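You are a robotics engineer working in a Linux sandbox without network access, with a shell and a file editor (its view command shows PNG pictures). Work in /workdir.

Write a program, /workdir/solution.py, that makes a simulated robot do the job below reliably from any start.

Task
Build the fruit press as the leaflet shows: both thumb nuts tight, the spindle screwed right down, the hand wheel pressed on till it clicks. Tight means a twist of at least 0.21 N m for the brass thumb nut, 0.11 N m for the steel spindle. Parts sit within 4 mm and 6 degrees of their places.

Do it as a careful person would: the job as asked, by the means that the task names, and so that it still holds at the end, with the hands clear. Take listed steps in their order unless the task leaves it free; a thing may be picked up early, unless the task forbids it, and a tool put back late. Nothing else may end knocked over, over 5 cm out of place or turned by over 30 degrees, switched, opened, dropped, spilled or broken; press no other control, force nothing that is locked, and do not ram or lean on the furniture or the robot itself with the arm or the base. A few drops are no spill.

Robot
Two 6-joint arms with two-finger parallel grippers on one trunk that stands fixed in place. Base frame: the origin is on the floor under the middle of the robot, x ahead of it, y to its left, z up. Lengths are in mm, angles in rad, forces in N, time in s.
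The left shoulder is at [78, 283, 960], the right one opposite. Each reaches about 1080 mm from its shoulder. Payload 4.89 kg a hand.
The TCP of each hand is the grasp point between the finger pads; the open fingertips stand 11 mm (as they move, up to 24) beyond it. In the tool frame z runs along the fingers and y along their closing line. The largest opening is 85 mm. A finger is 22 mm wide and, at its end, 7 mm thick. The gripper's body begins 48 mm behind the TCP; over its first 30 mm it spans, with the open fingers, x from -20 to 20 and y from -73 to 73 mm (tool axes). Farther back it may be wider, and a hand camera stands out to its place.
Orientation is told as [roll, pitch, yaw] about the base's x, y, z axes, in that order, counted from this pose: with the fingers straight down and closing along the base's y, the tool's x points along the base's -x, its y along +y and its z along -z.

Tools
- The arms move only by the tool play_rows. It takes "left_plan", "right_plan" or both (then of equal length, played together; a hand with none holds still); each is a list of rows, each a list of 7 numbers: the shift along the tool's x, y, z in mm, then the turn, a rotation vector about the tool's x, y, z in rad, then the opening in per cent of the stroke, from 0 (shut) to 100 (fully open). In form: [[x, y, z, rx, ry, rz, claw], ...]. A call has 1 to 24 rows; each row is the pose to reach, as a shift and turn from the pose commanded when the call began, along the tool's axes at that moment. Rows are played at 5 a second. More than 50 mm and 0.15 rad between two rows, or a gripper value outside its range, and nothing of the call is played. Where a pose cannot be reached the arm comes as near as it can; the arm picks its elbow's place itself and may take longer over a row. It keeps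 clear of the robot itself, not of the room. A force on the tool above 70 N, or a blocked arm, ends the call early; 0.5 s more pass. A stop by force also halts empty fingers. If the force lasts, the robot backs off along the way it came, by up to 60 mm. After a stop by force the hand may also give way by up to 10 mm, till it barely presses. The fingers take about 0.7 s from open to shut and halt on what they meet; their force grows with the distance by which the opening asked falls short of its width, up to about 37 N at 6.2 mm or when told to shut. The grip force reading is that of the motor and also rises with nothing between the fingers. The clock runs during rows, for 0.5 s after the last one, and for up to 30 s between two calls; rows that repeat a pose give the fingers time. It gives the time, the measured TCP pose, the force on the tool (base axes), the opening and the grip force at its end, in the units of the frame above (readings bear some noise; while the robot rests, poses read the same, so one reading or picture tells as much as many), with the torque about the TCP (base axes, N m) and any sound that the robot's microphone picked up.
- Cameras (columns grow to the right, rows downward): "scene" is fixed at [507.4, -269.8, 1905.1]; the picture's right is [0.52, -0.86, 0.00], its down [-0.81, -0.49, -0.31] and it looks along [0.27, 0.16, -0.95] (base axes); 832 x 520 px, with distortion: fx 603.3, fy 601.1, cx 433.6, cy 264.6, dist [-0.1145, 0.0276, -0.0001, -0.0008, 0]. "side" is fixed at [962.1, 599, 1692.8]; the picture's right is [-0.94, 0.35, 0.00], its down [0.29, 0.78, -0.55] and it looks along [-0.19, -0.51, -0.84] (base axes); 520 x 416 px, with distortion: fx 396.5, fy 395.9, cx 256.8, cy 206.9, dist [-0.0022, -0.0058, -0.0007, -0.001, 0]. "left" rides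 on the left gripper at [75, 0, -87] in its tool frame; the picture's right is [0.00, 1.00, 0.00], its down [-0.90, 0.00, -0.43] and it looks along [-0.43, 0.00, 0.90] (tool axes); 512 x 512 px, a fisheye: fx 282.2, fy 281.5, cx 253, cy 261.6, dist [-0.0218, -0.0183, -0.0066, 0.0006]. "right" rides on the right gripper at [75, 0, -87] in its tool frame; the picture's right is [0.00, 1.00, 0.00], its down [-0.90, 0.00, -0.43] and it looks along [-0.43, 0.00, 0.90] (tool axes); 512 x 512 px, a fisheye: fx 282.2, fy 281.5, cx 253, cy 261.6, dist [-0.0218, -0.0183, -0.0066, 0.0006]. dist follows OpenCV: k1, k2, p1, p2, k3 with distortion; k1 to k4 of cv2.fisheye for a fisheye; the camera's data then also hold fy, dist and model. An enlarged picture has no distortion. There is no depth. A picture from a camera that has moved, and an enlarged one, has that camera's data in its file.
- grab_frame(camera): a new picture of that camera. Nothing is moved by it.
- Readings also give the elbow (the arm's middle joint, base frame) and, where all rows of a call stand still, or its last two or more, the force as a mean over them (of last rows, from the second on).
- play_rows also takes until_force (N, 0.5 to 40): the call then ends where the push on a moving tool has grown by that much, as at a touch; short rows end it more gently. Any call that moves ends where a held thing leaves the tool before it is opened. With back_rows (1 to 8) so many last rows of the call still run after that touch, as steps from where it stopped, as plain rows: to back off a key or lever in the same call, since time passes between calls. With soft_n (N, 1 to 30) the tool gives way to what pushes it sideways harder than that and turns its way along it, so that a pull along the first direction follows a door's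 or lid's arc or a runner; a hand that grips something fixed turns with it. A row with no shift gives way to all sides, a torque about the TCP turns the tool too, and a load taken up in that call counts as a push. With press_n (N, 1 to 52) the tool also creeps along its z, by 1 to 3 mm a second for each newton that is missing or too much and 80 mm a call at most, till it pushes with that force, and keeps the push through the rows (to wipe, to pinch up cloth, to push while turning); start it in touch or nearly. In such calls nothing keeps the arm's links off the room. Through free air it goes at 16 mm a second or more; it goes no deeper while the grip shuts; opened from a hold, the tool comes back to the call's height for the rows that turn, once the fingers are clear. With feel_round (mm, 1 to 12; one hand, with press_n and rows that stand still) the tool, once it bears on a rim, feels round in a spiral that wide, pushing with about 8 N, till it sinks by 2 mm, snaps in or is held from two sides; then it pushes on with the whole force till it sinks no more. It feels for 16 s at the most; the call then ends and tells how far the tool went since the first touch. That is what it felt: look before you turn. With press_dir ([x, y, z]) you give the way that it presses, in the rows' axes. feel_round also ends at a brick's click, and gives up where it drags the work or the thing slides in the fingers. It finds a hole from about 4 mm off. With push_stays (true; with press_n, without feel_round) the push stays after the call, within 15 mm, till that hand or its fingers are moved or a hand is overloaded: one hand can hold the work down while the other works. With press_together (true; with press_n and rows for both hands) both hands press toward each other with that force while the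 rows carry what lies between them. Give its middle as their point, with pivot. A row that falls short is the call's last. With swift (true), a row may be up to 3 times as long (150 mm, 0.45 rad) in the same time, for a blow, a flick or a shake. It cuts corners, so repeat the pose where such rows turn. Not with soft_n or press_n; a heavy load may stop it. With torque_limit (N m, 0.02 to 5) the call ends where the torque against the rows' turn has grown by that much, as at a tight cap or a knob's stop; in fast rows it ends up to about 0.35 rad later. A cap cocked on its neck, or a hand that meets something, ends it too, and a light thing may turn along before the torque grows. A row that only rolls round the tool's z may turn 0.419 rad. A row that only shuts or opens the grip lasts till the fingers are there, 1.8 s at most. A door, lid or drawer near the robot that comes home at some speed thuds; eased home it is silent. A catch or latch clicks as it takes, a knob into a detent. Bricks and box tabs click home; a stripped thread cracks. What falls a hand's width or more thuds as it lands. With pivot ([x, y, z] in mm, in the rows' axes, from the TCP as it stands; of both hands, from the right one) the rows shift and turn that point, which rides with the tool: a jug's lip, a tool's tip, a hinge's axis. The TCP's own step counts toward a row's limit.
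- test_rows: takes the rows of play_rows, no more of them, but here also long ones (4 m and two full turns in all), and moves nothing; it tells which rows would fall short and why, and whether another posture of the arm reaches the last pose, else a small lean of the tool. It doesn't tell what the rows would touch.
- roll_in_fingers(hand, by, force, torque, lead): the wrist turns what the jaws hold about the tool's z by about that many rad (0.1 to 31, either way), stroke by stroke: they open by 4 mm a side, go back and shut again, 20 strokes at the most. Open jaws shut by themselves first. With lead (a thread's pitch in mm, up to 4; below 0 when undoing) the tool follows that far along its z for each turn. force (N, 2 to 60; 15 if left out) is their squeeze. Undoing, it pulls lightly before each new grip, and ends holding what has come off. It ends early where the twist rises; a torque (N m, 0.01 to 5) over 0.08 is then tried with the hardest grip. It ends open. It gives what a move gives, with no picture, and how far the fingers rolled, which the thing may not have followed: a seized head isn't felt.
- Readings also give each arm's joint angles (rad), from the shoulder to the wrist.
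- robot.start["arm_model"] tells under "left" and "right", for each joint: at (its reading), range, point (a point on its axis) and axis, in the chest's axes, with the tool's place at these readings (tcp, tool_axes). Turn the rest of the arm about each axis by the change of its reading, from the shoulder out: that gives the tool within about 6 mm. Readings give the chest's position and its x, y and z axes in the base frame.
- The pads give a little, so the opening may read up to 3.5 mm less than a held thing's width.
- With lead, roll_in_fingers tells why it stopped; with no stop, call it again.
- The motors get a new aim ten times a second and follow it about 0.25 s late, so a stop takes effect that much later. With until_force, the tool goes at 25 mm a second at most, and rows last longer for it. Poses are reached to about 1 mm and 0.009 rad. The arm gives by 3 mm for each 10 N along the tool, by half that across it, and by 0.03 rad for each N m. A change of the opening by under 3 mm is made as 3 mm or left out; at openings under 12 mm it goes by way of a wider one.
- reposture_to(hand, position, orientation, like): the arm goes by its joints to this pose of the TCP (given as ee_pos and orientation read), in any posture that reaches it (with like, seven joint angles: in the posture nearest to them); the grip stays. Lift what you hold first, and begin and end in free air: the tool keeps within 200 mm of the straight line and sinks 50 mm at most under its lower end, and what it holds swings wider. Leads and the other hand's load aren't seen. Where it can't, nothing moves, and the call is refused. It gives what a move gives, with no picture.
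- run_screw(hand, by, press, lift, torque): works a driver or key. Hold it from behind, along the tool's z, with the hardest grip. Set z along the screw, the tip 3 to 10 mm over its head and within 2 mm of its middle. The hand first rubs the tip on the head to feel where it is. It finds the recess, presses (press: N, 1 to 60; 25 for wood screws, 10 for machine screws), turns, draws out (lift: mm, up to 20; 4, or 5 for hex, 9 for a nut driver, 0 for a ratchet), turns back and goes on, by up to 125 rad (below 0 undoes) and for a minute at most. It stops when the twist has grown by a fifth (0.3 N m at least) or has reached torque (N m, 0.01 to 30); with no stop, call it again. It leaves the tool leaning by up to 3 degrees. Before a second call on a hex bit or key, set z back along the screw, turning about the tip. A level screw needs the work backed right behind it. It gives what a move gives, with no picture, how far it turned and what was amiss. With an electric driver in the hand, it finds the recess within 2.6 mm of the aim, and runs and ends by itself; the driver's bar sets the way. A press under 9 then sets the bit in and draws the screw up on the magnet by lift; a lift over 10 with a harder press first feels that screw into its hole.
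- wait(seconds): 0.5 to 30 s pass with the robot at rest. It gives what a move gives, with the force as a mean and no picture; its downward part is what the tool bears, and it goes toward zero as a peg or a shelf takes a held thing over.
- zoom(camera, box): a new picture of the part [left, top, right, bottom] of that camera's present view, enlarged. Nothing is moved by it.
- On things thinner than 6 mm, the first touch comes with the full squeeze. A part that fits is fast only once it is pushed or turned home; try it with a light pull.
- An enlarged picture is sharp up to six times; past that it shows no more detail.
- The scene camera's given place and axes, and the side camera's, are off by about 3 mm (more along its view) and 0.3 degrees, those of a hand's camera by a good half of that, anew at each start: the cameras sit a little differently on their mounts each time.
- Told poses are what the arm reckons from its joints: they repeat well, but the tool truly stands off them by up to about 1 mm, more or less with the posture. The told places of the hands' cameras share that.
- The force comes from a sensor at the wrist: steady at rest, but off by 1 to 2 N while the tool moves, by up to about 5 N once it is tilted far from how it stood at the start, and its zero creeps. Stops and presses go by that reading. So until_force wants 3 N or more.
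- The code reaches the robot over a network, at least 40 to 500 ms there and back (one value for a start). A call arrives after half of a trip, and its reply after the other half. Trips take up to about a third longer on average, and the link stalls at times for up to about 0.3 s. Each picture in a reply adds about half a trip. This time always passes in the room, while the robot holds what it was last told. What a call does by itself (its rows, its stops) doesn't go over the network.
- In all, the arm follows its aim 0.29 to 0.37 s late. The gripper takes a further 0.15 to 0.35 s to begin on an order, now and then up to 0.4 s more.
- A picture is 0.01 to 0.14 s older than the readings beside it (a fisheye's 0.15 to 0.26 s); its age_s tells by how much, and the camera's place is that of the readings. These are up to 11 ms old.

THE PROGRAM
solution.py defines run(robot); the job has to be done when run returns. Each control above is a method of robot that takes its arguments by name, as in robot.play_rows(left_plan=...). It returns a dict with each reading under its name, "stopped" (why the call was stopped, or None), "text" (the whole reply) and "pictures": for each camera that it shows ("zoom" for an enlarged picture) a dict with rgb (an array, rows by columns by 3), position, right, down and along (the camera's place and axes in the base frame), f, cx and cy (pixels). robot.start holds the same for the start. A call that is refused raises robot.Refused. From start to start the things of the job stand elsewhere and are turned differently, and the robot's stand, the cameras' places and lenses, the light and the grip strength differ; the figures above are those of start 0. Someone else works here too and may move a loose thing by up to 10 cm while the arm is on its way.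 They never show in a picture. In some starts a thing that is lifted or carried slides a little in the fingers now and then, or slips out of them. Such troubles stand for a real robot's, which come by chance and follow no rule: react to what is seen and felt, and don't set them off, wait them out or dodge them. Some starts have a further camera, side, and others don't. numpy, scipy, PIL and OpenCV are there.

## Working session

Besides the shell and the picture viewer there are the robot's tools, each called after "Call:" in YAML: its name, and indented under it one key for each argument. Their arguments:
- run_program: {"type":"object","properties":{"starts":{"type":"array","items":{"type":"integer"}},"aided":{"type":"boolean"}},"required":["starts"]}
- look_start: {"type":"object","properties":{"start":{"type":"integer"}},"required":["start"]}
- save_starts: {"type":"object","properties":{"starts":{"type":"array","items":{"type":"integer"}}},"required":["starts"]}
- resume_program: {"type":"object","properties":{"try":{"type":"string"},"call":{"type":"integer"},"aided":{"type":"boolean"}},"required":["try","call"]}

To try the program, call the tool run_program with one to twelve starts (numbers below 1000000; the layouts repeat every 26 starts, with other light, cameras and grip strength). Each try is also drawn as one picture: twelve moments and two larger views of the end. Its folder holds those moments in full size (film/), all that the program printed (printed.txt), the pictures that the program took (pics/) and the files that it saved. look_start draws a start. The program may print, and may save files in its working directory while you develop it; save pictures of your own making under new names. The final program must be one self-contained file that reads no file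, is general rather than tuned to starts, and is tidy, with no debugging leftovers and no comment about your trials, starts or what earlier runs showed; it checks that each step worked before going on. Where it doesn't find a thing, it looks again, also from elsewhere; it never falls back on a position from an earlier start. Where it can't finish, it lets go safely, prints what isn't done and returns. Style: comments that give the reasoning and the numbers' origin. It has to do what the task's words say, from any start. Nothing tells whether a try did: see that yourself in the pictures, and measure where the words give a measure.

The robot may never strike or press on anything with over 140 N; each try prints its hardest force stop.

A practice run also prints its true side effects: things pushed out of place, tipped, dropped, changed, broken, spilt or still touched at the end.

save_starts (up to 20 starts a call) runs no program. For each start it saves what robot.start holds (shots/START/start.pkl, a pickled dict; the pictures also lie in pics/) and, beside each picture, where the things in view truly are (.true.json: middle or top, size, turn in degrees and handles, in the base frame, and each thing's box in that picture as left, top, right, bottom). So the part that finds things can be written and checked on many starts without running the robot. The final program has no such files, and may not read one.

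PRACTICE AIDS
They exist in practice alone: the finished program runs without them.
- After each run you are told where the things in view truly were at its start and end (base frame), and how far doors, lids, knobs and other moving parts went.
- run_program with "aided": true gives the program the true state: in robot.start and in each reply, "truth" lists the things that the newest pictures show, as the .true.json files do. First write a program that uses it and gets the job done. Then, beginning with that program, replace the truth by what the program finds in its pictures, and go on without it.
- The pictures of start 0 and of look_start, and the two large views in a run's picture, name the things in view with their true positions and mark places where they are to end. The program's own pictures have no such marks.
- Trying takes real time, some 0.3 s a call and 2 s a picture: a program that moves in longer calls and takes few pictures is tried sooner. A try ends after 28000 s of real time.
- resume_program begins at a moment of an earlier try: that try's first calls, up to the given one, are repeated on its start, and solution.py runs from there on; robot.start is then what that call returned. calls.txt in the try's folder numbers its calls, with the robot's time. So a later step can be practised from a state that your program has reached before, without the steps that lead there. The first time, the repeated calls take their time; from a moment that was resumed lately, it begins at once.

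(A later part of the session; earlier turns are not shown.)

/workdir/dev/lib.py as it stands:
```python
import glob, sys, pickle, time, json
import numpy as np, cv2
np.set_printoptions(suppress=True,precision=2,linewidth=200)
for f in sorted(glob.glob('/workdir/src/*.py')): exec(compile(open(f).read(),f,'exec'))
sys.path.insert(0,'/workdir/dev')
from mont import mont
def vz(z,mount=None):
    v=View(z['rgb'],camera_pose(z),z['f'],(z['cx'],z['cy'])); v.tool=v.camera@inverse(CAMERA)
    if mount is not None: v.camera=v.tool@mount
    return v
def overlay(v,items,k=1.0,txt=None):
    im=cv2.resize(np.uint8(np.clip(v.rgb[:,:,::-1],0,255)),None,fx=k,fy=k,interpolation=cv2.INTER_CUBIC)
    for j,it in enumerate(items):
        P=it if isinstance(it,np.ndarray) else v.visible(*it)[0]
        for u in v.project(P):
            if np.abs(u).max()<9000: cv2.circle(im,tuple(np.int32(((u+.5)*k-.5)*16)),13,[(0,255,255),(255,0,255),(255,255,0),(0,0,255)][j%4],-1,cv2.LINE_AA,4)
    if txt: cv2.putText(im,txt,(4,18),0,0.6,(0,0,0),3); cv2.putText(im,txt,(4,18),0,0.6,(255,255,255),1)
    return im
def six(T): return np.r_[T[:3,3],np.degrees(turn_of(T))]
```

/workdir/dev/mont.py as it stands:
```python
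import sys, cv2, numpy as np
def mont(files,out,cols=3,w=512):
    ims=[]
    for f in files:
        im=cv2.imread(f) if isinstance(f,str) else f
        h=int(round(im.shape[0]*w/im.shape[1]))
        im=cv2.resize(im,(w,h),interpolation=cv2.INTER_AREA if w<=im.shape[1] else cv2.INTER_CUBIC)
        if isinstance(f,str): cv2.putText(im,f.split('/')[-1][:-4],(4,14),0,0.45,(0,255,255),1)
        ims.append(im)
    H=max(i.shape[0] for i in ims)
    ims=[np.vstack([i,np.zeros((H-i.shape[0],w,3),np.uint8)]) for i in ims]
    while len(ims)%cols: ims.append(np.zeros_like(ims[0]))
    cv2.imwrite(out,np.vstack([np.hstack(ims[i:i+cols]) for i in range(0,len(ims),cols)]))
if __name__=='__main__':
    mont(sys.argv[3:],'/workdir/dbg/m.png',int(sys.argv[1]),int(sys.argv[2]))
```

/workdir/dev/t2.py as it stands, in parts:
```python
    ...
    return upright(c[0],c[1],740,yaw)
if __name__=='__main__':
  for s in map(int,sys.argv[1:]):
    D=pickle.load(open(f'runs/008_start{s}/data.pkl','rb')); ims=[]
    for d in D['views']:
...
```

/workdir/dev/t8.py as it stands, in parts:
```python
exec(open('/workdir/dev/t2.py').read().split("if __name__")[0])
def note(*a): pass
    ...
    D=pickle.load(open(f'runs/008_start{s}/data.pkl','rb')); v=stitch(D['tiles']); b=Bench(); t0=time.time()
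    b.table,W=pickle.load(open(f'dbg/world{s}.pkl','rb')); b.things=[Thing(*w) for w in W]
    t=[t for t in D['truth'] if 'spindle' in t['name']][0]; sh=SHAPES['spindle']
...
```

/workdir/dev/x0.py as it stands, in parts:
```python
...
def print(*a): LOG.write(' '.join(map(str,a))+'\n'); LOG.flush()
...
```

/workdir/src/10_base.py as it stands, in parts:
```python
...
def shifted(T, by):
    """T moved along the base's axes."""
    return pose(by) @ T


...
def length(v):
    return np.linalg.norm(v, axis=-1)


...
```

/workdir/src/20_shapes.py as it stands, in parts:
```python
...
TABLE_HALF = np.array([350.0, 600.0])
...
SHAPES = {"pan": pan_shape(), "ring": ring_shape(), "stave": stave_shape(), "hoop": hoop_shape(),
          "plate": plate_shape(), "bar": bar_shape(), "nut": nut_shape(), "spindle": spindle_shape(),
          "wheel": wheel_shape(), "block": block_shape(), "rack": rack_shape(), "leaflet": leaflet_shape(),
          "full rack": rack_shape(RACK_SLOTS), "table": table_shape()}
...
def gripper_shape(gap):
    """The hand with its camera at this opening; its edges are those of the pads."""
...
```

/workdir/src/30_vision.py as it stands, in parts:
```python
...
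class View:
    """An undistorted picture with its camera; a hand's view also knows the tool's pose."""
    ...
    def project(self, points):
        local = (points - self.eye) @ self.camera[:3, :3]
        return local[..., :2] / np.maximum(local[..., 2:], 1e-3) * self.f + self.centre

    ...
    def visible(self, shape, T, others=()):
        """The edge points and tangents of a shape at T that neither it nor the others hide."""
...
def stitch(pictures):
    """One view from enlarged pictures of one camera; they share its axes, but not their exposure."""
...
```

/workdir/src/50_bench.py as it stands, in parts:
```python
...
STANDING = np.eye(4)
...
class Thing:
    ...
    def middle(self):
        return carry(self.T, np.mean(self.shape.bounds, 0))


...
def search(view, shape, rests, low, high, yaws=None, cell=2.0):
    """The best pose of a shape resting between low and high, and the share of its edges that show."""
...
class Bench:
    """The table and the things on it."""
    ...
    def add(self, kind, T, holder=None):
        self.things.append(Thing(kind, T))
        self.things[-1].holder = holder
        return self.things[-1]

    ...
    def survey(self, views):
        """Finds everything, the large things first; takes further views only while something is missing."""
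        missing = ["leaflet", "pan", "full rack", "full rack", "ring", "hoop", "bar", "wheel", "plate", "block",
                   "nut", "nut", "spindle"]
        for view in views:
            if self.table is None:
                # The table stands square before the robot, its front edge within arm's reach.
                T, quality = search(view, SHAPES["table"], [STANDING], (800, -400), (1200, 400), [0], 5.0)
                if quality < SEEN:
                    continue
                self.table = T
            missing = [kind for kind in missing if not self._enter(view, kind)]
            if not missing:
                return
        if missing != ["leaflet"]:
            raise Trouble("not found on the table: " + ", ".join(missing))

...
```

Call:
run_program:
  starts: [0,1,2,4,6,8,10,11,12,13,16,17]
  aided: true

```text
start 0: the program ran to its end; ended at 11 s after 11 calls; force stops 0; side effects: none; picture: runs/009_start0/film.png
truly, at the start (base frame, mm): green press pan middle [779.0, -44.0, 839.0], turned -86.0 degrees; slotted basket ring middle [850.0, -259.0, 748.0], turned -68.0 degrees; oak stave middle [735.0, 236.0, 795.0], turned 4.0 degrees; oak stave middle [738.0, 194.0, 795.0], turned 4.0 degrees; oak stave middle [741.0, 152.0, 795.0], turned 4.0 degrees; oak stave middle [744.0, 110.0, 795.0], turned 4.0 degrees; oak stave middle [845.0, 238.0, 795.0], turned 0.0 degrees; oak stave middle [845.0, 196.0, 795.0], turned 0.0 degrees; oak stave middle [845.0, 154.0, 795.0], turned 0.0 degrees; oak stave middle [845.0, 112.0, 795.0], turned 0.0 degrees; steel top hoop middle [877.0, -456.0, 747.0], turned -59.0 degrees; press plate middle [703.0, -236.0, 792.0], turned -84.0 degrees; green cross bar middle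 [845.0, 354.0, 750.0], turned 39.0 degrees; brass thumb nut middle [647.0, -330.0, 747.0], turned -144.0 degrees; brass thumb nut middle [609.0, -187.0, 747.0], turned -73.0 degrees; steel spindle middle [723.0, -355.0, 779.0], turned -86.0 degrees
truly, at the end (base frame, mm): green press pan middle [779.0, -44.0, 839.0], turned -86.0 degrees; slotted basket ring middle [850.0, -259.0, 748.0], turned -68.0 degrees; oak stave middle [735.0, 236.0, 795.0], turned 4.0 degrees; oak stave middle [738.0, 194.0, 795.0], turned 4.0 degrees; oak stave middle [741.0, 152.0, 795.0], turned 4.0 degrees; oak stave middle [744.0, 110.0, 795.0], turned 4.0 degrees; oak stave middle [845.0, 238.0, 795.0], turned 0.0 degrees; oak stave middle [845.0, 196.0, 795.0], turned 0.0 degrees; oak stave middle [845.0, 154.0, 795.0], turned 0.0 degrees; oak stave middle [845.0, 112.0, 795.0], turned 0.0 degrees; steel top hoop middle [877.0, -456.0, 747.0], turned -59.0 degrees; press plate middle [703.0, -236.0, 792.0], turned -84.0 degrees; green cross bar middle [845.0, 354.0, 750.0], turned 39.0 degrees; brass thumb nut middle [647.0, -330.0, 747.0], turned -144.0 degrees; brass thumb nut middle [609.0, -187.0, 747.0], turned -73.0 degrees; steel spindle middle [723.0, -355.0, 779.0], turned -86.0 degrees

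start 1: the program ran to its end; ended at 8 s after 11 calls; force stops 0; side effects: none; picture: runs/009_start1/film.png
truly, at the start (base frame, mm): green press pan middle [795.0, -138.0, 839.0], turned -89.0 degrees; slotted basket ring middle [860.0, -350.0, 748.0], turned 125.0 degrees; oak stave middle [753.0, 174.0, 795.0], turned -13.0 degrees; oak stave middle [744.0, 133.0, 795.0], turned -13.0 degrees; oak stave middle [735.0, 92.0, 795.0], turned -13.0 degrees; oak stave middle [726.0, 51.0, 795.0], turned -13.0 degrees; oak stave middle [878.0, 162.0, 795.0], turned 18.0 degrees; oak stave middle [891.0, 122.0, 795.0], turned 18.0 degrees; oak stave middle [905.0, 82.0, 795.0], turned 18.0 degrees; oak stave middle [918.0, 42.0, 795.0], turned 18.0 degrees; steel top hoop middle [873.0, -601.0, 747.0], turned 82.0 degrees; press plate middle [708.0, -311.0, 792.0], turned -86.0 degrees; green cross bar middle [863.0, 270.0, 750.0], turned 17.0 degrees; brass thumb nut middle [657.0, -400.0, 747.0], turned -4.0 degrees; brass thumb nut middle [627.0, -233.0, 747.0], turned 35.0 degrees; steel spindle middle [729.0, -422.0, 779.0], turned -88.0 degrees
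truly, at the end (base frame, mm): green press pan middle [795.0, -138.0, 839.0], turned -89.0 degrees; slotted basket ring middle [860.0, -350.0, 748.0], turned 125.0 degrees; oak stave middle [753.0, 174.0, 795.0], turned -13.0 degrees; oak stave middle [744.0, 133.0, 795.0], turned -13.0 degrees; oak stave middle [735.0, 92.0, 795.0], turned -13.0 degrees; oak stave middle [726.0, 51.0, 795.0], turned -13.0 degrees; oak stave middle [878.0, 162.0, 795.0], turned 18.0 degrees; oak stave middle [891.0, 122.0, 795.0], turned 18.0 degrees; oak stave middle [905.0, 82.0, 795.0], turned 18.0 degrees; oak stave middle [918.0, 42.0, 795.0], turned 18.0 degrees; steel top hoop middle [873.0, -601.0, 747.0], turned 82.0 degrees; press plate middle [708.0, -311.0, 792.0], turned -86.0 degrees; green cross bar middle [863.0, 270.0, 750.0], turned 17.0 degrees; brass thumb nut middle [657.0, -400.0, 747.0], turned -4.0 degrees; brass thumb nut middle [627.0, -233.0, 747.0], turned 35.0 degrees; steel spindle middle [729.0, -422.0, 779.0], turned -88.0 degrees

start 2: the program ran to its end; ended at 9 s after 8 calls; force stops 0; side effects: none; picture: runs/009_start2/film.png
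truly, at the start (base frame, mm): green press pan middle [798.0, -56.0, 839.0], turned -97.0 degrees; slotted basket ring middle [872.0, -257.0, 748.0], turned -84.0 degrees; oak stave middle [706.0, 277.0, 795.0], turned 21.0 degrees; oak stave middle [721.0, 238.0, 795.0], turned 21.0 degrees; oak stave middle [736.0, 199.0, 795.0], turned 21.0 degrees; oak stave middle [751.0, 160.0, 795.0], turned 21.0 degrees; oak stave middle [837.0, 246.0, 795.0], turned 15.0 degrees; oak stave middle [848.0, 205.0, 795.0], turned 15.0 degrees; oak stave middle [858.0, 164.0, 795.0], turned 15.0 degrees; oak stave middle [869.0, 124.0, 795.0], turned 15.0 degrees; steel top hoop middle [853.0, -476.0, 747.0], turned 9.0 degrees; press plate middle [707.0, -236.0, 792.0], turned -91.0 degrees; green cross bar middle [598.0, 77.0, 750.0], turned 88.0 degrees; brass thumb nut middle [623.0, -291.0, 747.0], turned -75.0 degrees; brass thumb nut middle [630.0, -158.0, 747.0], turned -69.0 degrees; steel spindle middle [698.0, -362.0, 779.0], turned -72.0 degrees
truly, at the end (base frame, mm): green press pan middle [798.0, -56.0, 839.0], turned -97.0 degrees; slotted basket ring middle [872.0, -257.0, 748.0], turned -84.0 degrees; oak stave middle [706.0, 277.0, 795.0], turned 21.0 degrees; oak stave middle [721.0, 238.0, 795.0], turned 21.0 degrees; oak stave middle [736.0, 199.0, 795.0], turned 21.0 degrees; oak stave middle [751.0, 160.0, 795.0], turned 21.0 degrees; oak stave middle [837.0, 246.0, 795.0], turned 15.0 degrees; oak stave middle [848.0, 205.0, 795.0], turned 15.0 degrees; oak stave middle [858.0, 164.0, 795.0], turned 15.0 degrees; oak stave middle [869.0, 124.0, 795.0], turned 15.0 degrees; steel top hoop middle [853.0, -476.0, 747.0], turned 9.0 degrees; press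 plate middle [707.0, -236.0, 792.0], turned -91.0 degrees; green cross bar middle [598.0, 77.0, 750.0], turned 88.0 degrees; brass thumb nut middle [623.0, -291.0, 747.0], turned -75.0 degrees; brass thumb nut middle [630.0, -158.0, 747.0], turned -69.0 degrees; steel spindle middle [698.0, -362.0, 779.0], turned -72.0 degrees

start 4: the program ran to its end; ended at 12 s after 11 calls; force stops 0; side effects: none; picture: runs/009_start4/film.png
truly, at the start (base frame, mm): green press pan middle [837.0, -90.0, 839.0], turned -93.0 degrees; slotted basket ring middle [903.0, -388.0, 748.0], turned -11.0 degrees; oak stave middle [806.0, 203.0, 795.0], turned -2.0 degrees; oak stave middle [805.0, 161.0, 795.0], turned -2.0 degrees; oak stave middle [804.0, 119.0, 795.0], turned -2.0 degrees; oak stave middle [803.0, 77.0, 795.0], turned -2.0 degrees; oak stave middle [934.0, 226.0, 795.0], turned -3.0 degrees; oak stave middle [932.0, 184.0, 795.0], turned -3.0 degrees; oak stave middle [930.0, 143.0, 795.0], turned -3.0 degrees; oak stave middle [927.0, 101.0, 795.0], turned -3.0 degrees; steel top hoop middle [919.0, -592.0, 747.0], turned -136.0 degrees; press plate middle [764.0, -260.0, 792.0], turned -93.0 degrees; green cross bar middle [724.0, 219.0, 750.0], turned -93.0 degrees; brass thumb nut middle [691.0, -351.0, 747.0], turned 169.0 degrees; brass thumb nut middle [681.0, -249.0, 747.0], turned 40.0 degrees; steel spindle middle [775.0, -412.0, 779.0], turned -85.0 degrees
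truly, at the end (base frame, mm): green press pan middle [837.0, -90.0, 839.0], turned -93.0 degrees; slotted basket ring middle [903.0, -388.0, 748.0], turned -11.0 degrees; oak stave middle [806.0, 203.0, 795.0], turned -2.0 degrees; oak stave middle [805.0, 161.0, 795.0], turned -2.0 degrees; oak stave middle [804.0, 119.0, 795.0], turned -2.0 degrees; oak stave middle [803.0, 77.0, 795.0], turned -2.0 degrees; oak stave middle [934.0, 226.0, 795.0], turned -3.0 degrees; oak stave middle [932.0, 184.0, 795.0], turned -3.0 degrees; oak stave middle [930.0, 143.0, 795.0], turned -3.0 degrees; oak stave middle [927.0, 101.0, 795.0], turned -3.0 degrees; steel top hoop middle [919.0, -592.0, 747.0], turned -136.0 degrees; press plate middle [764.0, -260.0, 792.0], turned -93.0 degrees; green cross bar middle [724.0, 219.0, 750.0], turned -93.0 degrees; brass thumb nut middle [691.0, -351.0, 747.0], turned 169.0 degrees; brass thumb nut middle [681.0, -249.0, 747.0], turned 40.0 degrees; steel spindle middle [775.0, -412.0, 779.0], turned -85.0 degrees

start 6: the program ran to its end; ended at 7 s after 6 calls; force stops 0; side effects: none; picture: runs/009_start6/film.png
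truly, at the start (base frame, mm): green press pan middle [796.0, -140.0, 839.0], turned -88.0 degrees; slotted basket ring middle [877.0, -394.0, 748.0], turned -3.0 degrees; oak stave middle [759.0, 147.0, 795.0], turned 2.0 degrees; oak stave middle [761.0, 105.0, 795.0], turned 2.0 degrees; oak stave middle [762.0, 63.0, 795.0], turned 2.0 degrees; oak stave middle [764.0, 21.0, 795.0], turned 2.0 degrees; oak stave middle [873.0, 164.0, 795.0], turned 4.0 degrees; oak stave middle [875.0, 122.0, 795.0], turned 4.0 degrees; oak stave middle [878.0, 80.0, 795.0], turned 4.0 degrees; oak stave middle [881.0, 38.0, 795.0], turned 4.0 degrees; steel top hoop middle [848.0, -590.0, 747.0], turned -171.0 degrees; press plate middle [730.0, -320.0, 792.0], turned -65.0 degrees; green cross bar middle [686.0, 140.0, 750.0], turned 86.0 degrees; brass thumb nut middle [631.0, -413.0, 747.0], turned -102.0 degrees; brass thumb nut middle [638.0, -256.0, 747.0], turned 27.0 degrees; steel spindle middle [779.0, -471.0, 753.0], turned 168.0 degrees
truly, at the end (base frame, mm): green press pan middle [796.0, -140.0, 839.0], turned -88.0 degrees; slotted basket ring middle [877.0, -394.0, 748.0], turned -3.0 degrees; oak stave middle [759.0, 147.0, 795.0], turned 2.0 degrees; oak stave middle [761.0, 105.0, 795.0], turned 2.0 degrees; oak stave middle [762.0, 63.0, 795.0], turned 2.0 degrees; oak stave middle [764.0, 21.0, 795.0], turned 2.0 degrees; oak stave middle [873.0, 164.0, 795.0], turned 4.0 degrees; oak stave middle [875.0, 122.0, 795.0], turned 4.0 degrees; oak stave middle [878.0, 80.0, 795.0], turned 4.0 degrees; oak stave middle [881.0, 38.0, 795.0], turned 4.0 degrees; steel top hoop middle [848.0, -590.0, 747.0], turned -171.0 degrees; press plate middle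 [730.0, -320.0, 792.0], turned -65.0 degrees; green cross bar middle [686.0, 140.0, 750.0], turned 86.0 degrees; brass thumb nut middle [631.0, -413.0, 747.0], turned -102.0 degrees; brass thumb nut middle [638.0, -256.0, 747.0], turned 27.0 degrees; steel spindle middle [779.0, -471.0, 753.0], turned 168.0 degrees

start 8: the program ran to its end; ended at 8 s after 11 calls; force stops 0; side effects: none; picture: runs/009_start8/film.png
truly, at the start (base frame, mm): green press pan middle [830.0, -107.0, 839.0], turned -92.0 degrees; slotted basket ring middle [914.0, -329.0, 748.0], turned 81.0 degrees; oak stave middle [804.0, 207.0, 795.0], turned 6.0 degrees; oak stave middle [808.0, 165.0, 795.0], turned 6.0 degrees; oak stave middle [812.0, 123.0, 795.0], turned 6.0 degrees; oak stave middle [816.0, 81.0, 795.0], turned 6.0 degrees; oak stave middle [924.0, 184.0, 795.0], turned 21.0 degrees; oak stave middle [940.0, 145.0, 795.0], turned 21.0 degrees; oak stave middle [955.0, 106.0, 795.0], turned 21.0 degrees; oak stave middle [970.0, 67.0, 795.0], turned 21.0 degrees; steel top hoop middle [936.0, -572.0, 747.0], turned -121.0 degrees; press plate middle [693.0, -275.0, 792.0], turned -87.0 degrees; green cross bar middle [710.0, 191.0, 750.0], turned 81.0 degrees; brass thumb nut middle [673.0, -399.0, 747.0], turned 123.0 degrees; brass thumb nut middle [656.0, -82.0, 747.0], turned 86.0 degrees; steel spindle middle [777.0, -309.0, 753.0], turned 88.0 degrees
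truly, at the end (base frame, mm): green press pan middle [830.0, -107.0, 839.0], turned -92.0 degrees; slotted basket ring middle [914.0, -329.0, 748.0], turned 81.0 degrees; oak stave middle [804.0, 207.0, 795.0], turned 6.0 degrees; oak stave middle [808.0, 165.0, 795.0], turned 6.0 degrees; oak stave middle [812.0, 123.0, 795.0], turned 6.0 degrees; oak stave middle [816.0, 81.0, 795.0], turned 6.0 degrees; oak stave middle [924.0, 184.0, 795.0], turned 21.0 degrees; oak stave middle [940.0, 145.0, 795.0], turned 21.0 degrees; oak stave middle [955.0, 106.0, 795.0], turned 21.0 degrees; oak stave middle [970.0, 67.0, 795.0], turned 21.0 degrees; steel top hoop middle [936.0, -572.0, 747.0], turned -121.0 degrees; press plate middle [693.0, -275.0, 792.0], turned -87.0 degrees; green cross bar middle [710.0, 191.0, 750.0], turned 81.0 degrees; brass thumb nut middle [673.0, -399.0, 747.0], turned 123.0 degrees; brass thumb nut middle [656.0, -82.0, 747.0], turned 86.0 degrees; steel spindle middle [777.0, -309.0, 753.0], turned 88.0 degrees

start 10: the program ran to its end; ended at 8 s after 11 calls; force stops 0; side effects: none; picture: runs/009_start10/film.png
truly, at the start (base frame, mm): green press pan middle [845.0, -4.0, 839.0], turned -88.0 degrees; slotted basket ring middle [927.0, -190.0, 748.0], turned -88.0 degrees; oak stave middle [801.0, 282.0, 795.0], turned -1.0 degrees; oak stave middle [801.0, 240.0, 795.0], turned -1.0 degrees; oak stave middle [800.0, 198.0, 795.0], turned -1.0 degrees; oak stave middle [800.0, 156.0, 795.0], turned -1.0 degrees; oak stave middle [920.0, 324.0, 795.0], turned -9.0 degrees; oak stave middle [913.0, 283.0, 795.0], turned -9.0 degrees; oak stave middle [906.0, 241.0, 795.0], turned -9.0 degrees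; oak stave middle [899.0, 200.0, 795.0], turned -9.0 degrees; steel top hoop middle [908.0, -433.0, 747.0], turned -169.0 degrees; press plate middle [790.0, -176.0, 792.0], turned -86.0 degrees; green cross bar middle [707.0, 256.0, 750.0], turned 109.0 degrees; brass thumb nut middle [683.0, -196.0, 747.0], turned 121.0 degrees; brass thumb nut middle [677.0, -116.0, 747.0], turned -49.0 degrees; steel spindle middle [814.0, -287.0, 779.0], turned -73.0 degrees
truly, at the end (base frame, mm): green press pan middle [845.0, -4.0, 839.0], turned -88.0 degrees; slotted basket ring middle [927.0, -190.0, 748.0], turned -88.0 degrees; oak stave middle [801.0, 282.0, 795.0], turned -1.0 degrees; oak stave middle [801.0, 240.0, 795.0], turned -1.0 degrees; oak stave middle [800.0, 198.0, 795.0], turned -1.0 degrees; oak stave middle [800.0, 156.0, 795.0], turned -1.0 degrees; oak stave middle [920.0, 324.0, 795.0], turned -9.0 degrees; oak stave middle [913.0, 283.0, 795.0], turned -9.0 degrees; oak stave middle [906.0, 241.0, 795.0], turned -9.0 degrees; oak stave middle [899.0, 200.0, 795.0], turned -9.0 degrees; steel top hoop middle [908.0, -433.0, 747.0], turned -169.0 degrees; press plate middle [790.0, -176.0, 792.0], turned -86.0 degrees; green cross bar middle [707.0, 256.0, 750.0], turned 109.0 degrees; brass thumb nut middle [683.0, -196.0, 747.0], turned 121.0 degrees; brass thumb nut middle [677.0, -116.0, 747.0], turned -49.0 degrees; steel spindle middle [814.0, -287.0, 779.0], turned -73.0 degrees

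start 11: the program ran to its end; ended at 8 s after 8 calls; force stops 0; side effects: none; picture: runs/009_start11/film.png
truly, at the start (base frame, mm): green press pan middle [781.0, -53.0, 839.0], turned -87.0 degrees; slotted basket ring middle [861.0, -266.0, 748.0], turned -75.0 degrees; oak stave middle [760.0, 234.0, 795.0], turned -4.0 degrees; oak stave middle [757.0, 192.0, 795.0], turned -4.0 degrees; oak stave middle [754.0, 150.0, 795.0], turned -4.0 degrees; oak stave middle [751.0, 108.0, 795.0], turned -4.0 degrees; oak stave middle [905.0, 245.0, 795.0], turned 21.0 degrees; oak stave middle [920.0, 206.0, 795.0], turned 21.0 degrees; oak stave middle [935.0, 167.0, 795.0], turned 21.0 degrees; oak stave middle [950.0, 128.0, 795.0], turned 21.0 degrees; steel top hoop middle [864.0, -447.0, 747.0], turned -112.0 degrees; press plate middle [698.0, -223.0, 792.0], turned -98.0 degrees; green cross bar middle [670.0, 186.0, 750.0], turned -79.0 degrees; brass thumb nut middle [656.0, -317.0, 747.0], turned -95.0 degrees; brass thumb nut middle [617.0, -165.0, 747.0], turned 105.0 degrees; steel spindle middle [719.0, -329.0, 779.0], turned -85.0 degrees
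truly, at the end (base frame, mm): green press pan middle [781.0, -53.0, 839.0], turned -87.0 degrees; slotted basket ring middle [861.0, -266.0, 748.0], turned -75.0 degrees; oak stave middle [760.0, 234.0, 795.0], turned -4.0 degrees; oak stave middle [757.0, 192.0, 795.0], turned -4.0 degrees; oak stave middle [754.0, 150.0, 795.0], turned -4.0 degrees; oak stave middle [751.0, 108.0, 795.0], turned -4.0 degrees; oak stave middle [905.0, 245.0, 795.0], turned 21.0 degrees; oak stave middle [920.0, 206.0, 795.0], turned 21.0 degrees; oak stave middle [935.0, 167.0, 795.0], turned 21.0 degrees; oak stave middle [950.0, 128.0, 795.0], turned 21.0 degrees; steel top hoop middle [864.0, -447.0, 747.0], turned -112.0 degrees; press plate middle [698.0, -223.0, 792.0], turned -98.0 degrees; green cross bar middle [670.0, 186.0, 750.0], turned -79.0 degrees; brass thumb nut middle [656.0, -317.0, 747.0], turned -95.0 degrees; brass thumb nut middle [617.0, -165.0, 747.0], turned 105.0 degrees; steel spindle middle [719.0, -329.0, 779.0], turned -85.0 degrees

start 12: the program ran to its end; ended at 9 s after 11 calls; force stops 0; side effects: none; picture: runs/009_start12/film.png
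truly, at the start (base frame, mm): green press pan middle [854.0, -14.0, 839.0], turned -88.0 degrees; slotted basket ring middle [892.0, -215.0, 748.0], turned -81.0 degrees; oak stave middle [779.0, 298.0, 795.0], turned -8.0 degrees; oak stave middle [773.0, 257.0, 795.0], turned -8.0 degrees; oak stave middle [767.0, 215.0, 795.0], turned -8.0 degrees; oak stave middle [761.0, 174.0, 795.0], turned -8.0 degrees; oak stave middle [882.0, 279.0, 795.0], turned 33.0 degrees; oak stave middle [905.0, 244.0, 795.0], turned 33.0 degrees; oak stave middle [928.0, 209.0, 795.0], turned 33.0 degrees; oak stave middle [951.0, 174.0, 795.0], turned 33.0 degrees; steel top hoop middle [903.0, -485.0, 747.0], turned 95.0 degrees; press plate middle [760.0, -196.0, 792.0], turned -92.0 degrees; green cross bar middle [673.0, 223.0, 750.0], turned -83.0 degrees; brass thumb nut middle [670.0, -317.0, 747.0], turned -13.0 degrees; brass thumb nut middle [679.0, -264.0, 747.0], turned 44.0 degrees; steel spindle middle [766.0, -299.0, 779.0], turned -87.0 degrees
truly, at the end (base frame, mm): green press pan middle [854.0, -14.0, 839.0], turned -88.0 degrees; slotted basket ring middle [892.0, -215.0, 748.0], turned -81.0 degrees; oak stave middle [779.0, 298.0, 795.0], turned -8.0 degrees; oak stave middle [773.0, 257.0, 795.0], turned -8.0 degrees; oak stave middle [767.0, 215.0, 795.0], turned -8.0 degrees; oak stave middle [761.0, 174.0, 795.0], turned -8.0 degrees; oak stave middle [882.0, 279.0, 795.0], turned 33.0 degrees; oak stave middle [905.0, 244.0, 795.0], turned 33.0 degrees; oak stave middle [928.0, 209.0, 795.0], turned 33.0 degrees; oak stave middle [951.0, 174.0, 795.0], turned 33.0 degrees; steel top hoop middle [903.0, -485.0, 747.0], turned 95.0 degrees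; press plate middle [760.0, -196.0, 792.0], turned -92.0 degrees; green cross bar middle [673.0, 223.0, 750.0], turned -83.0 degrees; brass thumb nut middle [670.0, -317.0, 747.0], turned -13.0 degrees; brass thumb nut middle [679.0, -264.0, 747.0], turned 44.0 degrees; steel spindle middle [766.0, -299.0, 779.0], turned -87.0 degrees

start 13: the program ran to its end; ended at 10 s after 8 calls; force stops 0; side effects: none; picture: runs/009_start13/film.png
truly, at the start (base frame, mm): green press pan middle [794.0, 43.0, 839.0], turned -90.0 degrees; slotted basket ring middle [863.0, -176.0, 748.0], turned -71.0 degrees; oak stave middle [748.0, 348.0, 795.0], turned 4.0 degrees; oak stave middle [751.0, 307.0, 795.0], turned 4.0 degrees; oak stave middle [754.0, 265.0, 795.0], turned 4.0 degrees; oak stave middle [758.0, 223.0, 795.0], turned 4.0 degrees; oak stave middle [840.0, 321.0, 795.0], turned 7.0 degrees; oak stave middle [845.0, 279.0, 795.0], turned 7.0 degrees; oak stave middle [850.0, 237.0, 795.0], turned 7.0 degrees; oak stave middle [855.0, 196.0, 795.0], turned 7.0 degrees; steel top hoop middle [872.0, -352.0, 747.0], turned -111.0 degrees; press plate middle [638.0, -164.0, 792.0], turned 173.0 degrees; green cross bar middle [655.0, 277.0, 750.0], turned -81.0 degrees; brass thumb nut middle [719.0, -150.0, 747.0], turned -10.0 degrees; brass thumb nut middle [633.0, -78.0, 747.0], turned 54.0 degrees; steel spindle middle [726.0, -243.0, 779.0], turned -95.0 degrees
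truly, at the end (base frame, mm): green press pan middle [794.0, 43.0, 839.0], turned -90.0 degrees; slotted basket ring middle [863.0, -176.0, 748.0], turned -71.0 degrees; oak stave middle [748.0, 348.0, 795.0], turned 4.0 degrees; oak stave middle [751.0, 307.0, 795.0], turned 4.0 degrees; oak stave middle [754.0, 265.0, 795.0], turned 4.0 degrees; oak stave middle [758.0, 223.0, 795.0], turned 4.0 degrees; oak stave middle [840.0, 321.0, 795.0], turned 7.0 degrees; oak stave middle [845.0, 279.0, 795.0], turned 7.0 degrees; oak stave middle [850.0, 237.0, 795.0], turned 7.0 degrees; oak stave middle [855.0, 196.0, 795.0], turned 7.0 degrees; steel top hoop middle [872.0, -352.0, 747.0], turned -111.0 degrees; press plate middle [638.0, -164.0, 792.0], turned 173.0 degrees; green cross bar middle [655.0, 277.0, 750.0], turned -81.0 degrees; brass thumb nut middle [719.0, -150.0, 747.0], turned -10.0 degrees; brass thumb nut middle [633.0, -78.0, 747.0], turned 54.0 degrees; steel spindle middle [726.0, -243.0, 779.0], turned -95.0 degrees

start 16: the program ran to its end; ended at 8 s after 8 calls; force stops 0; side effects: none; picture: runs/009_start16/film.png
truly, at the start (base frame, mm): green press pan middle [806.0, 50.0, 839.0], turned 175.0 degrees; slotted basket ring middle [874.0, -197.0, 748.0], turned 175.0 degrees; oak stave middle [731.0, 365.0, 795.0], turned -3.0 degrees; oak stave middle [729.0, 323.0, 795.0], turned -3.0 degrees; oak stave middle [727.0, 281.0, 795.0], turned -3.0 degrees; oak stave middle [725.0, 239.0, 795.0], turned -3.0 degrees; oak stave middle [811.0, 359.0, 795.0], turned 10.0 degrees; oak stave middle [818.0, 318.0, 795.0], turned 10.0 degrees; oak stave middle [825.0, 277.0, 795.0], turned 10.0 degrees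; oak stave middle [832.0, 235.0, 795.0], turned 10.0 degrees; steel top hoop middle [840.0, -366.0, 747.0], turned -148.0 degrees; press plate middle [722.0, -139.0, 792.0], turned -79.0 degrees; green cross bar middle [934.0, 306.0, 750.0], turned -77.0 degrees; brass thumb nut middle [633.0, -67.0, 747.0], turned 128.0 degrees; brass thumb nut middle [652.0, 40.0, 747.0], turned -13.0 degrees; steel spindle middle [672.0, -236.0, 779.0], turned -68.0 degrees
truly, at the end (base frame, mm): green press pan middle [806.0, 50.0, 839.0], turned 175.0 degrees; slotted basket ring middle [874.0, -197.0, 748.0], turned 175.0 degrees; oak stave middle [731.0, 365.0, 795.0], turned -3.0 degrees; oak stave middle [729.0, 323.0, 795.0], turned -3.0 degrees; oak stave middle [727.0, 281.0, 795.0], turned -3.0 degrees; oak stave middle [725.0, 239.0, 795.0], turned -3.0 degrees; oak stave middle [811.0, 359.0, 795.0], turned 10.0 degrees; oak stave middle [818.0, 318.0, 795.0], turned 10.0 degrees; oak stave middle [825.0, 277.0, 795.0], turned 10.0 degrees; oak stave middle [832.0, 235.0, 795.0], turned 10.0 degrees; steel top hoop middle [840.0, -366.0, 747.0], turned -148.0 degrees; press plate middle [722.0, -139.0, 792.0], turned -79.0 degrees; green cross bar middle [934.0, 306.0, 750.0], turned -77.0 degrees; brass thumb nut middle [633.0, -67.0, 747.0], turned 128.0 degrees; brass thumb nut middle [652.0, 40.0, 747.0], turned -13.0 degrees; steel spindle middle [672.0, -236.0, 779.0], turned -68.0 degrees

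start 17: the program ran to its end; ended at 10 s after 11 calls; force stops 0; side effects: none; picture: runs/009_start17/film.png
truly, at the start (base frame, mm): green press pan middle [845.0, -45.0, 839.0], turned -94.0 degrees; slotted basket ring middle [912.0, -261.0, 748.0], turned 12.0 degrees; oak stave middle [792.0, 248.0, 795.0], turned -1.0 degrees; oak stave middle [791.0, 206.0, 795.0], turned -1.0 degrees; oak stave middle [791.0, 164.0, 795.0], turned -1.0 degrees; oak stave middle [790.0, 122.0, 795.0], turned -1.0 degrees; oak stave middle [882.0, 276.0, 795.0], turned 4.0 degrees; oak stave middle [884.0, 234.0, 795.0], turned 4.0 degrees; oak stave middle [887.0, 192.0, 795.0], turned 4.0 degrees; oak stave middle [889.0, 150.0, 795.0], turned 4.0 degrees; steel top hoop middle [919.0, -498.0, 747.0], turned -61.0 degrees; press plate middle [769.0, -251.0, 792.0], turned -92.0 degrees; green cross bar middle [714.0, 212.0, 750.0], turned 85.0 degrees; brass thumb nut middle [680.0, -156.0, 747.0], turned 166.0 degrees; brass thumb nut middle [682.0, -59.0, 747.0], turned -47.0 degrees; steel spindle middle [703.0, -354.0, 779.0], turned -85.0 degrees
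truly, at the end (base frame, mm): green press pan middle [845.0, -45.0, 839.0], turned -94.0 degrees; slotted basket ring middle [912.0, -261.0, 748.0], turned 12.0 degrees; oak stave middle [792.0, 248.0, 795.0], turned -1.0 degrees; oak stave middle [791.0, 206.0, 795.0], turned -1.0 degrees; oak stave middle [791.0, 164.0, 795.0], turned -1.0 degrees; oak stave middle [790.0, 122.0, 795.0], turned -1.0 degrees; oak stave middle [882.0, 276.0, 795.0], turned 4.0 degrees; oak stave middle [884.0, 234.0, 795.0], turned 4.0 degrees; oak stave middle [887.0, 192.0, 795.0], turned 4.0 degrees; oak stave middle [889.0, 150.0, 795.0], turned 4.0 degrees; steel top hoop middle [919.0, -498.0, 747.0], turned -61.0 degrees; press plate middle [769.0, -251.0, 792.0], turned -92.0 degrees; green cross bar middle [714.0, 212.0, 750.0], turned 85.0 degrees; brass thumb nut middle [680.0, -156.0, 747.0], turned 166.0 degrees; brass thumb nut middle [682.0, -59.0, 747.0], turned -47.0 degrees; steel spindle middle [703.0, -354.0, 779.0], turned -85.0 degrees
```

```bash
cd /workdir
cat > dev/t9.py <<'E'
exec(open('/workdir/dev/t2.py').read().split("if __name__")[0])
LOG=[]
def note(*a): LOG.append(f'{a[1] if a[0]=="find" else "inblock"} {a[-1]:.2f}')
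def scene(s):
    f=glob.glob(f'runs/*_start{s}/scene.pkl')
    if f:
        D=pickle.load(open(f[0],'rb')); return View(D['rgb'],D['camera'],D['f'],D['centre'],np.float32(D['known']))
    return stitch(pickle.load(open(f'runs/008_start{s}/data.pkl','rb'))['tiles'])
if __name__=='__main__':
  for s in map(int,sys.argv[1:]):
    v=scene(s); b=Bench(); LOG.clear(); t0=time.time()
    try: b.survey([v])
    except Trouble as e: print('FAIL',e)
    tr=sum([json.load(open(f))['things'] if isinstance(json.load(open(f)),dict) else json.load(open(f)) for f in glob.glob(f'shots/{s}/pics/*.true.json')],[])
    err=[]
    for t in b.things:
        c=[x['centre'][:2] for x in tr if x['name'].endswith(t.kind)]
        if c: err.append((t.middle[:2]-c)[np.argmin(length(t.middle[:2]-c))])
    err=np.array(err); med=np.median(err,0)
    print(s,' '.join(LOG),'| off',med,'max dev %.1f'%length(err-med).max(),'%.1fs'%(time.time()-t0))
    pickle.dump((shifted(b.table,np.r_[-med,0]),[(t.kind,shifted(t.T,np.r_[-med,0]),b.things.index(t.holder) if t.holder else None) for t in b.things]),open(f'dbg/world{s}.pkl','wb'))
E
ls shots/0/pics; head -c 300 shots/0/pics/*scene.true.json; (python3 dev/t9.py 0 1 2 3 4 5 6 7 8 & python3 dev/t9.py 9 10 11 12 13 14 15 16 17; wait) 2>&1 | sed 's/full rack/R/g'
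```

```text
000_left.json
000_left.png
000_left.true.json
000_right.json
000_right.png
000_right.true.json
000_scene.json
000_scene.png
000_scene.true.json
000_side.json
000_side.png
000_side.true.json
{"time_s": 0.0, "things": [{"name": "green press pan", "centre": [779.0, -44.0, 839.0], "size": [208.0, 230.0, 199.0], "yaw": -86.0, "tilt": 0, "foot_top_z": [740.0, 939.0], "box": [359, 221, 465, 332]}, {"name": "slotted basket ring", "centre": [850.0, -259.0, 748.0], "size": [118.0, 118.0, 16.0], 0 leaflet 0.80 pan 0.75 R 0.74 R 0.71 ring 0.78 hoop 0.75 bar 0.81 wheel 0.91 plate 0.70 block 0.73 nut 0.78 nut 0.78 inblock 0.84 | off [ 0.24 -7.11] max dev 2.4 7.7s
1 leaflet 0.75 pan 0.74 R 0.82 R 0.83 ring 0.77 hoop 0.71 bar 0.88 wheel 0.85 plate 0.69 block 0.80 nut 0.81 nut 0.79 inblock 0.80 | off [-2.03  3.24] max dev 3.2 7.9s
FAIL not found on the table: ring, hoop
2 leaflet 0.42 pan 0.50 R 0.80 R 0.79 ring 0.23 hoop 0.28 bar 0.80 wheel 0.87 plate 0.67 block 0.72 nut 0.79 nut 0.80 inblock 0.63 | off [ 0.55 -3.04] max dev 22.6 8.6s
3 leaflet 0.83 pan 0.60 R 0.74 R 0.73 ring 0.64 hoop 0.82 bar 0.79 wheel 0.88 plate 0.76 block 0.86 nut 0.79 nut 0.74 inblock 0.12 spindle 0.52 | off [0.73 0.9 ] max dev 5.7 6.1s
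4 leaflet 0.86 pan 0.77 R 0.79 R 0.79 ring 0.77 hoop 0.87 bar 0.77 wheel 0.89 plate 0.71 block 0.80 nut 0.75 nut 0.73 inblock 0.65 | off [ 1.41 -1.16] max dev 1.9 8.5s
5 leaflet 0.69 pan 0.78 R 0.82 R 0.73 ring 0.76 hoop 0.66 bar 0.93 wheel 0.84 plate 0.74 block 0.73 nut 0.81 nut 0.82 inblock 0.81 | off [1.78 3.93] max dev 3.1 8.0s
FAIL not found on the table: ring
6 leaflet 0.50 pan 0.73 R 0.71 R 0.67 ring 0.20 hoop 0.61 bar 0.73 wheel 0.91 plate 0.63 block 0.89 nut 0.79 nut 0.72 inblock 0.16 spindle 0.46 | off [ 6.77 -3.49] max dev 403.4 7.7s
7 leaflet 0.65 pan 0.71 R 0.82 R 0.77 ring 0.73 hoop 0.77 bar 0.86 wheel 0.89 plate 0.71 block 0.89 nut 0.82 nut 0.81 inblock 0.20 spindle 0.42 | off [1.1  3.58] max dev 4.4 9.3s
8 leaflet 0.47 pan 0.73 R 0.76 R 0.74 ring 0.73 hoop 0.61 bar 0.76 wheel 0.81 plate 0.65 block 0.89 nut 0.86 nut 0.75 inblock 0.11 spindle 0.65 | off [ 0.79 -2.11] max dev 4.9 9.0s
9 leaflet 0.35 pan 0.58 R 0.75 R 0.69 ring 0.64 hoop 0.84 bar 0.89 wheel 0.84 plate 0.55 block 0.90 nut 0.81 nut 0.80 inblock 0.15 spindle 0.57 | off [-1.47 -4.93] max dev 183.6 6.9s
10 leaflet 0.66 pan 0.66 R 0.81 R 0.80 ring 0.72 hoop 0.87 bar 0.84 wheel 0.87 plate 0.76 block 0.74 nut 0.75 nut 0.75 inblock 0.70 | off [2.75 1.59] max dev 3.3 9.1s
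11 leaflet 0.53 pan 0.69 R 0.77 R 0.69 ring 0.74 hoop 0.71 bar 0.77 wheel 0.87 plate 0.62 block 0.80 nut 0.79 nut 0.74 inblock 0.75 | off [-0.68 -2.84] max dev 2.8 7.4s
12 leaflet 0.41 pan 0.62 R 0.77 R 0.68 ring 0.71 hoop 0.73 bar 0.79 wheel 0.91 plate 0.64 block 0.77 nut 0.78 nut 0.79 inblock 0.77 | off [ 4.06 -4.8 ] max dev 4.7 7.2s
13 leaflet 0.71 pan 0.69 R 0.75 R 0.72 ring 0.75 hoop 0.81 bar 0.77 wheel 0.87 plate 0.71 block 0.75 nut 0.81 nut 0.77 inblock 0.71 | off [0.53 4.99] max dev 1.4 8.6s
14 leaflet 0.81 pan 0.65 R 0.69 R 0.69 ring 0.67 hoop 0.69 bar 0.79 wheel 0.67 plate 0.65 block 0.88 nut 0.88 nut 0.78 inblock 0.19 spindle 0.46 | off [-2.76 -2.23] max dev 3.4 9.2s
15 leaflet 0.41 pan 0.72 R 0.71 R 0.66 ring 0.79 hoop 0.76 bar 0.78 wheel 0.91 plate 0.68 block 0.91 nut 0.69 nut 0.60 inblock 0.14 spindle 0.54 | off [4.86 0.24] max dev 4.2 8.8s
16 leaflet 0.70 pan 0.68 R 0.75 R 0.76 ring 0.75 hoop 0.74 bar 0.85 wheel 0.90 plate 0.74 block 0.67 nut 0.82 nut 0.81 inblock 0.81 | off [4.17 9.36] max dev 1.4 8.4s
17 leaflet 0.88 pan 0.75 R 0.78 R 0.71 ring 0.77 hoop 0.83 bar 0.82 wheel 0.91 plate 0.71 block 0.62 nut 0.78 nut 0.78 inblock 0.85 | off [0.2  4.59] max dev 1.9 7.7s
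```

```bash
cd /workdir && cat > dev/t10.py <<'E'
exec(open('/workdir/dev/t9.py').read().split("if __name__")[0])
ims=[]
for s in map(int,sys.argv[1:]):
    v=scene(s); b=Bench()
    b.table,q=search(v, SHAPES["table"], [STANDING], (800, -400), (1200, 400), [0], 5.0)
    T,q=search(v,SHAPES['leaflet'],[STANDING],b.table[:2,3]-TABLE_HALF+12,b.table[:2,3]+TABLE_HALF-12,np.arange(-.6,.6,.03),5.)
    print(s,six(b.table),six(T),q,v.eye)
    im=overlay(v,[(SHAPES['leaflet'],T),(SHAPES['table'],b.table)])
    for u in v.project(v.visible(SHAPES['leaflet'],T)[0]): cv2.circle(im,tuple(np.int32(u)),3,(0,0,255),-1)
    ims.append(im)
mont(ims,'dbg/m.png',2,800)
E
python3 dev/t10.py 2 6 9 15
```

```text
Traceback (most recent call last):
  File "/workdir/dev/t10.py", line 1, in <module>
    exec(open('/workdir/dev/t9.py').read().split("if __name__")[0])
    ~~~~^^^^^^^^^^^^^^^^^^^^^^^^^^^^^^^^^^^^^^^^^^^^^^^^^^^^^^^^^^^
  File "<string>", line 1
    exec(open('/workdir/dev/t2.py').read().split("
                                                 ^
SyntaxError: unterminated string literal (detected at line 1)
```

View /workdir/dbg/m.png

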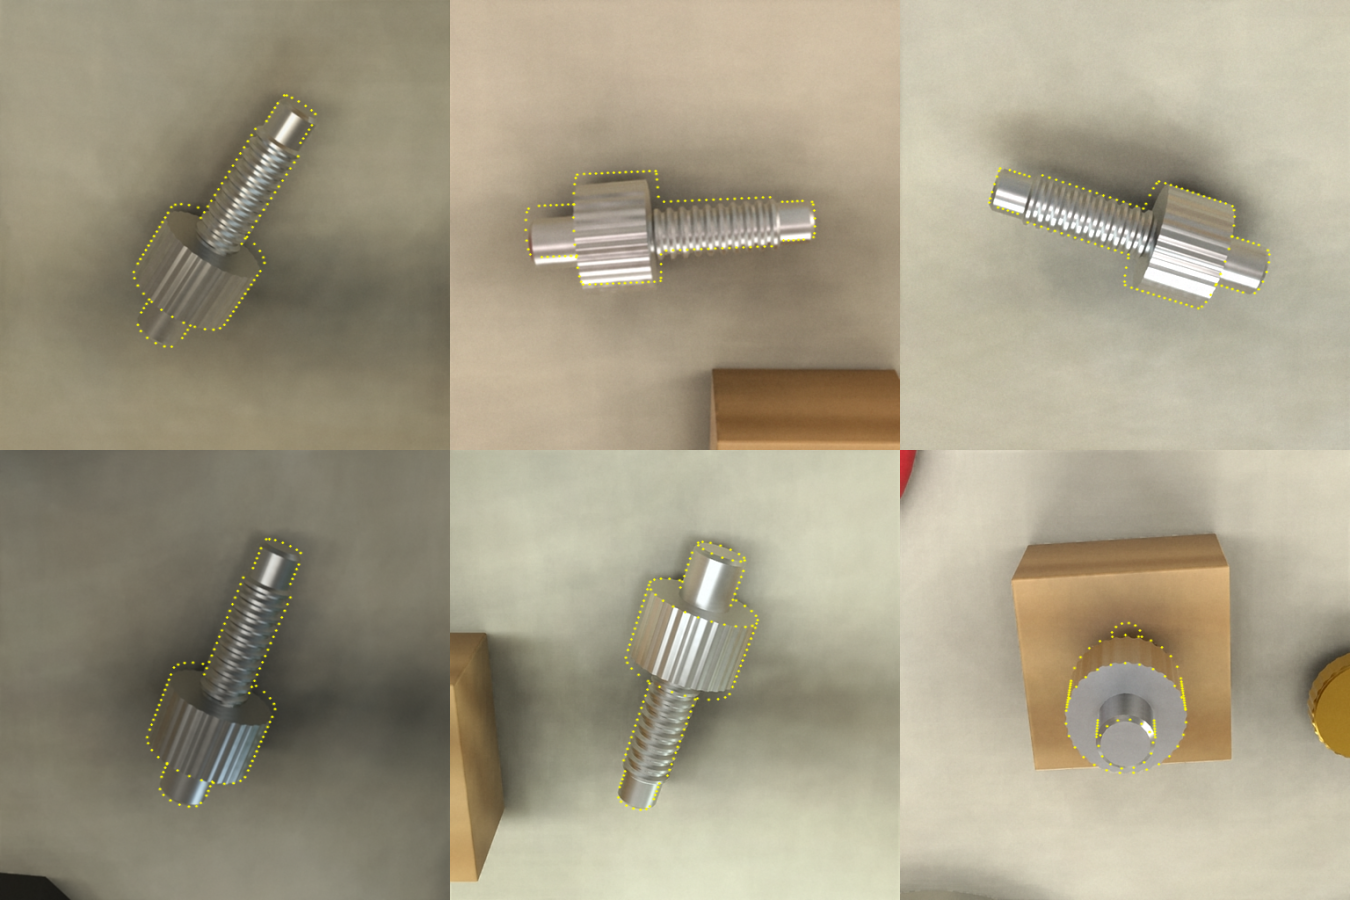

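```bash
cd /workdir && cat >> dev/lib.py <<'E'
def hv(d):
    v=View(d['rgb'],d['camera'],d['f'],d['centre']); v.tool=d['tool']; v.blockers=[(gripper_shape(d['gap']),v.tool,0.7)]; return v
def scene(s):
    f=glob.glob(f'/workdir/runs/*_start{s}/scene.pkl')
    if f:
        D=pickle.load(open(f[0],'rb')); return View(D['rgb'],D['camera'],D['f'],D['centre'],np.float32(D['known']))
    return stitch(pickle.load(open(f'/workdir/runs/008_start{s}/data.pkl','rb'))['tiles'])
def note(*a): pass
def keep(*a,**k): pass
def world(s):
    b=Bench(); b.table,W=pickle.load(open(f'/workdir/dbg/world{s}.pkl','rb'))
    for k,T,h in W: b.add(k,T,None if h is None else b.things[h])
    return b
class FakeRobot:
    def __init__(self,s): self.start=pickle.load(open(f'/workdir/shots/{s}/start.pkl','rb'))
E
sed -i "1s/.*/exec(open('\/workdir\/dev\/lib.py').read())/" dev/t10.py dev/t9.py; python3 dev/t10.py 2 6 9 15
```

```text
2 [931.17 -67.4  740.     0.     0.    -0.11] [917.12 -63.67 740.     0.     0.     0.05] 0.3864713084293876 [ 398.   -13.7 1814.4]
6 [ 937.9  -167.71  740.      0.      0.      0.09] [ 866.34 -422.28  740.      0.      0.     -3.76] 0.5745595750212771 [ 526.9 -185.9 1863.9]
9 [930.66 -67.8  740.     0.     0.     0.18] [ 988.97 -404.15  740.      0.      0.     -6.4 ] 0.8218386849242533 [ 716.9  -14.6 1894. ]
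15 [1034.51   40.37  740.      0.      0.      0.08] [1059.13  124.08  740.      0.      0.      0.07] 0.6705620783652629 [ 625.2  124.7 1829. ]
```

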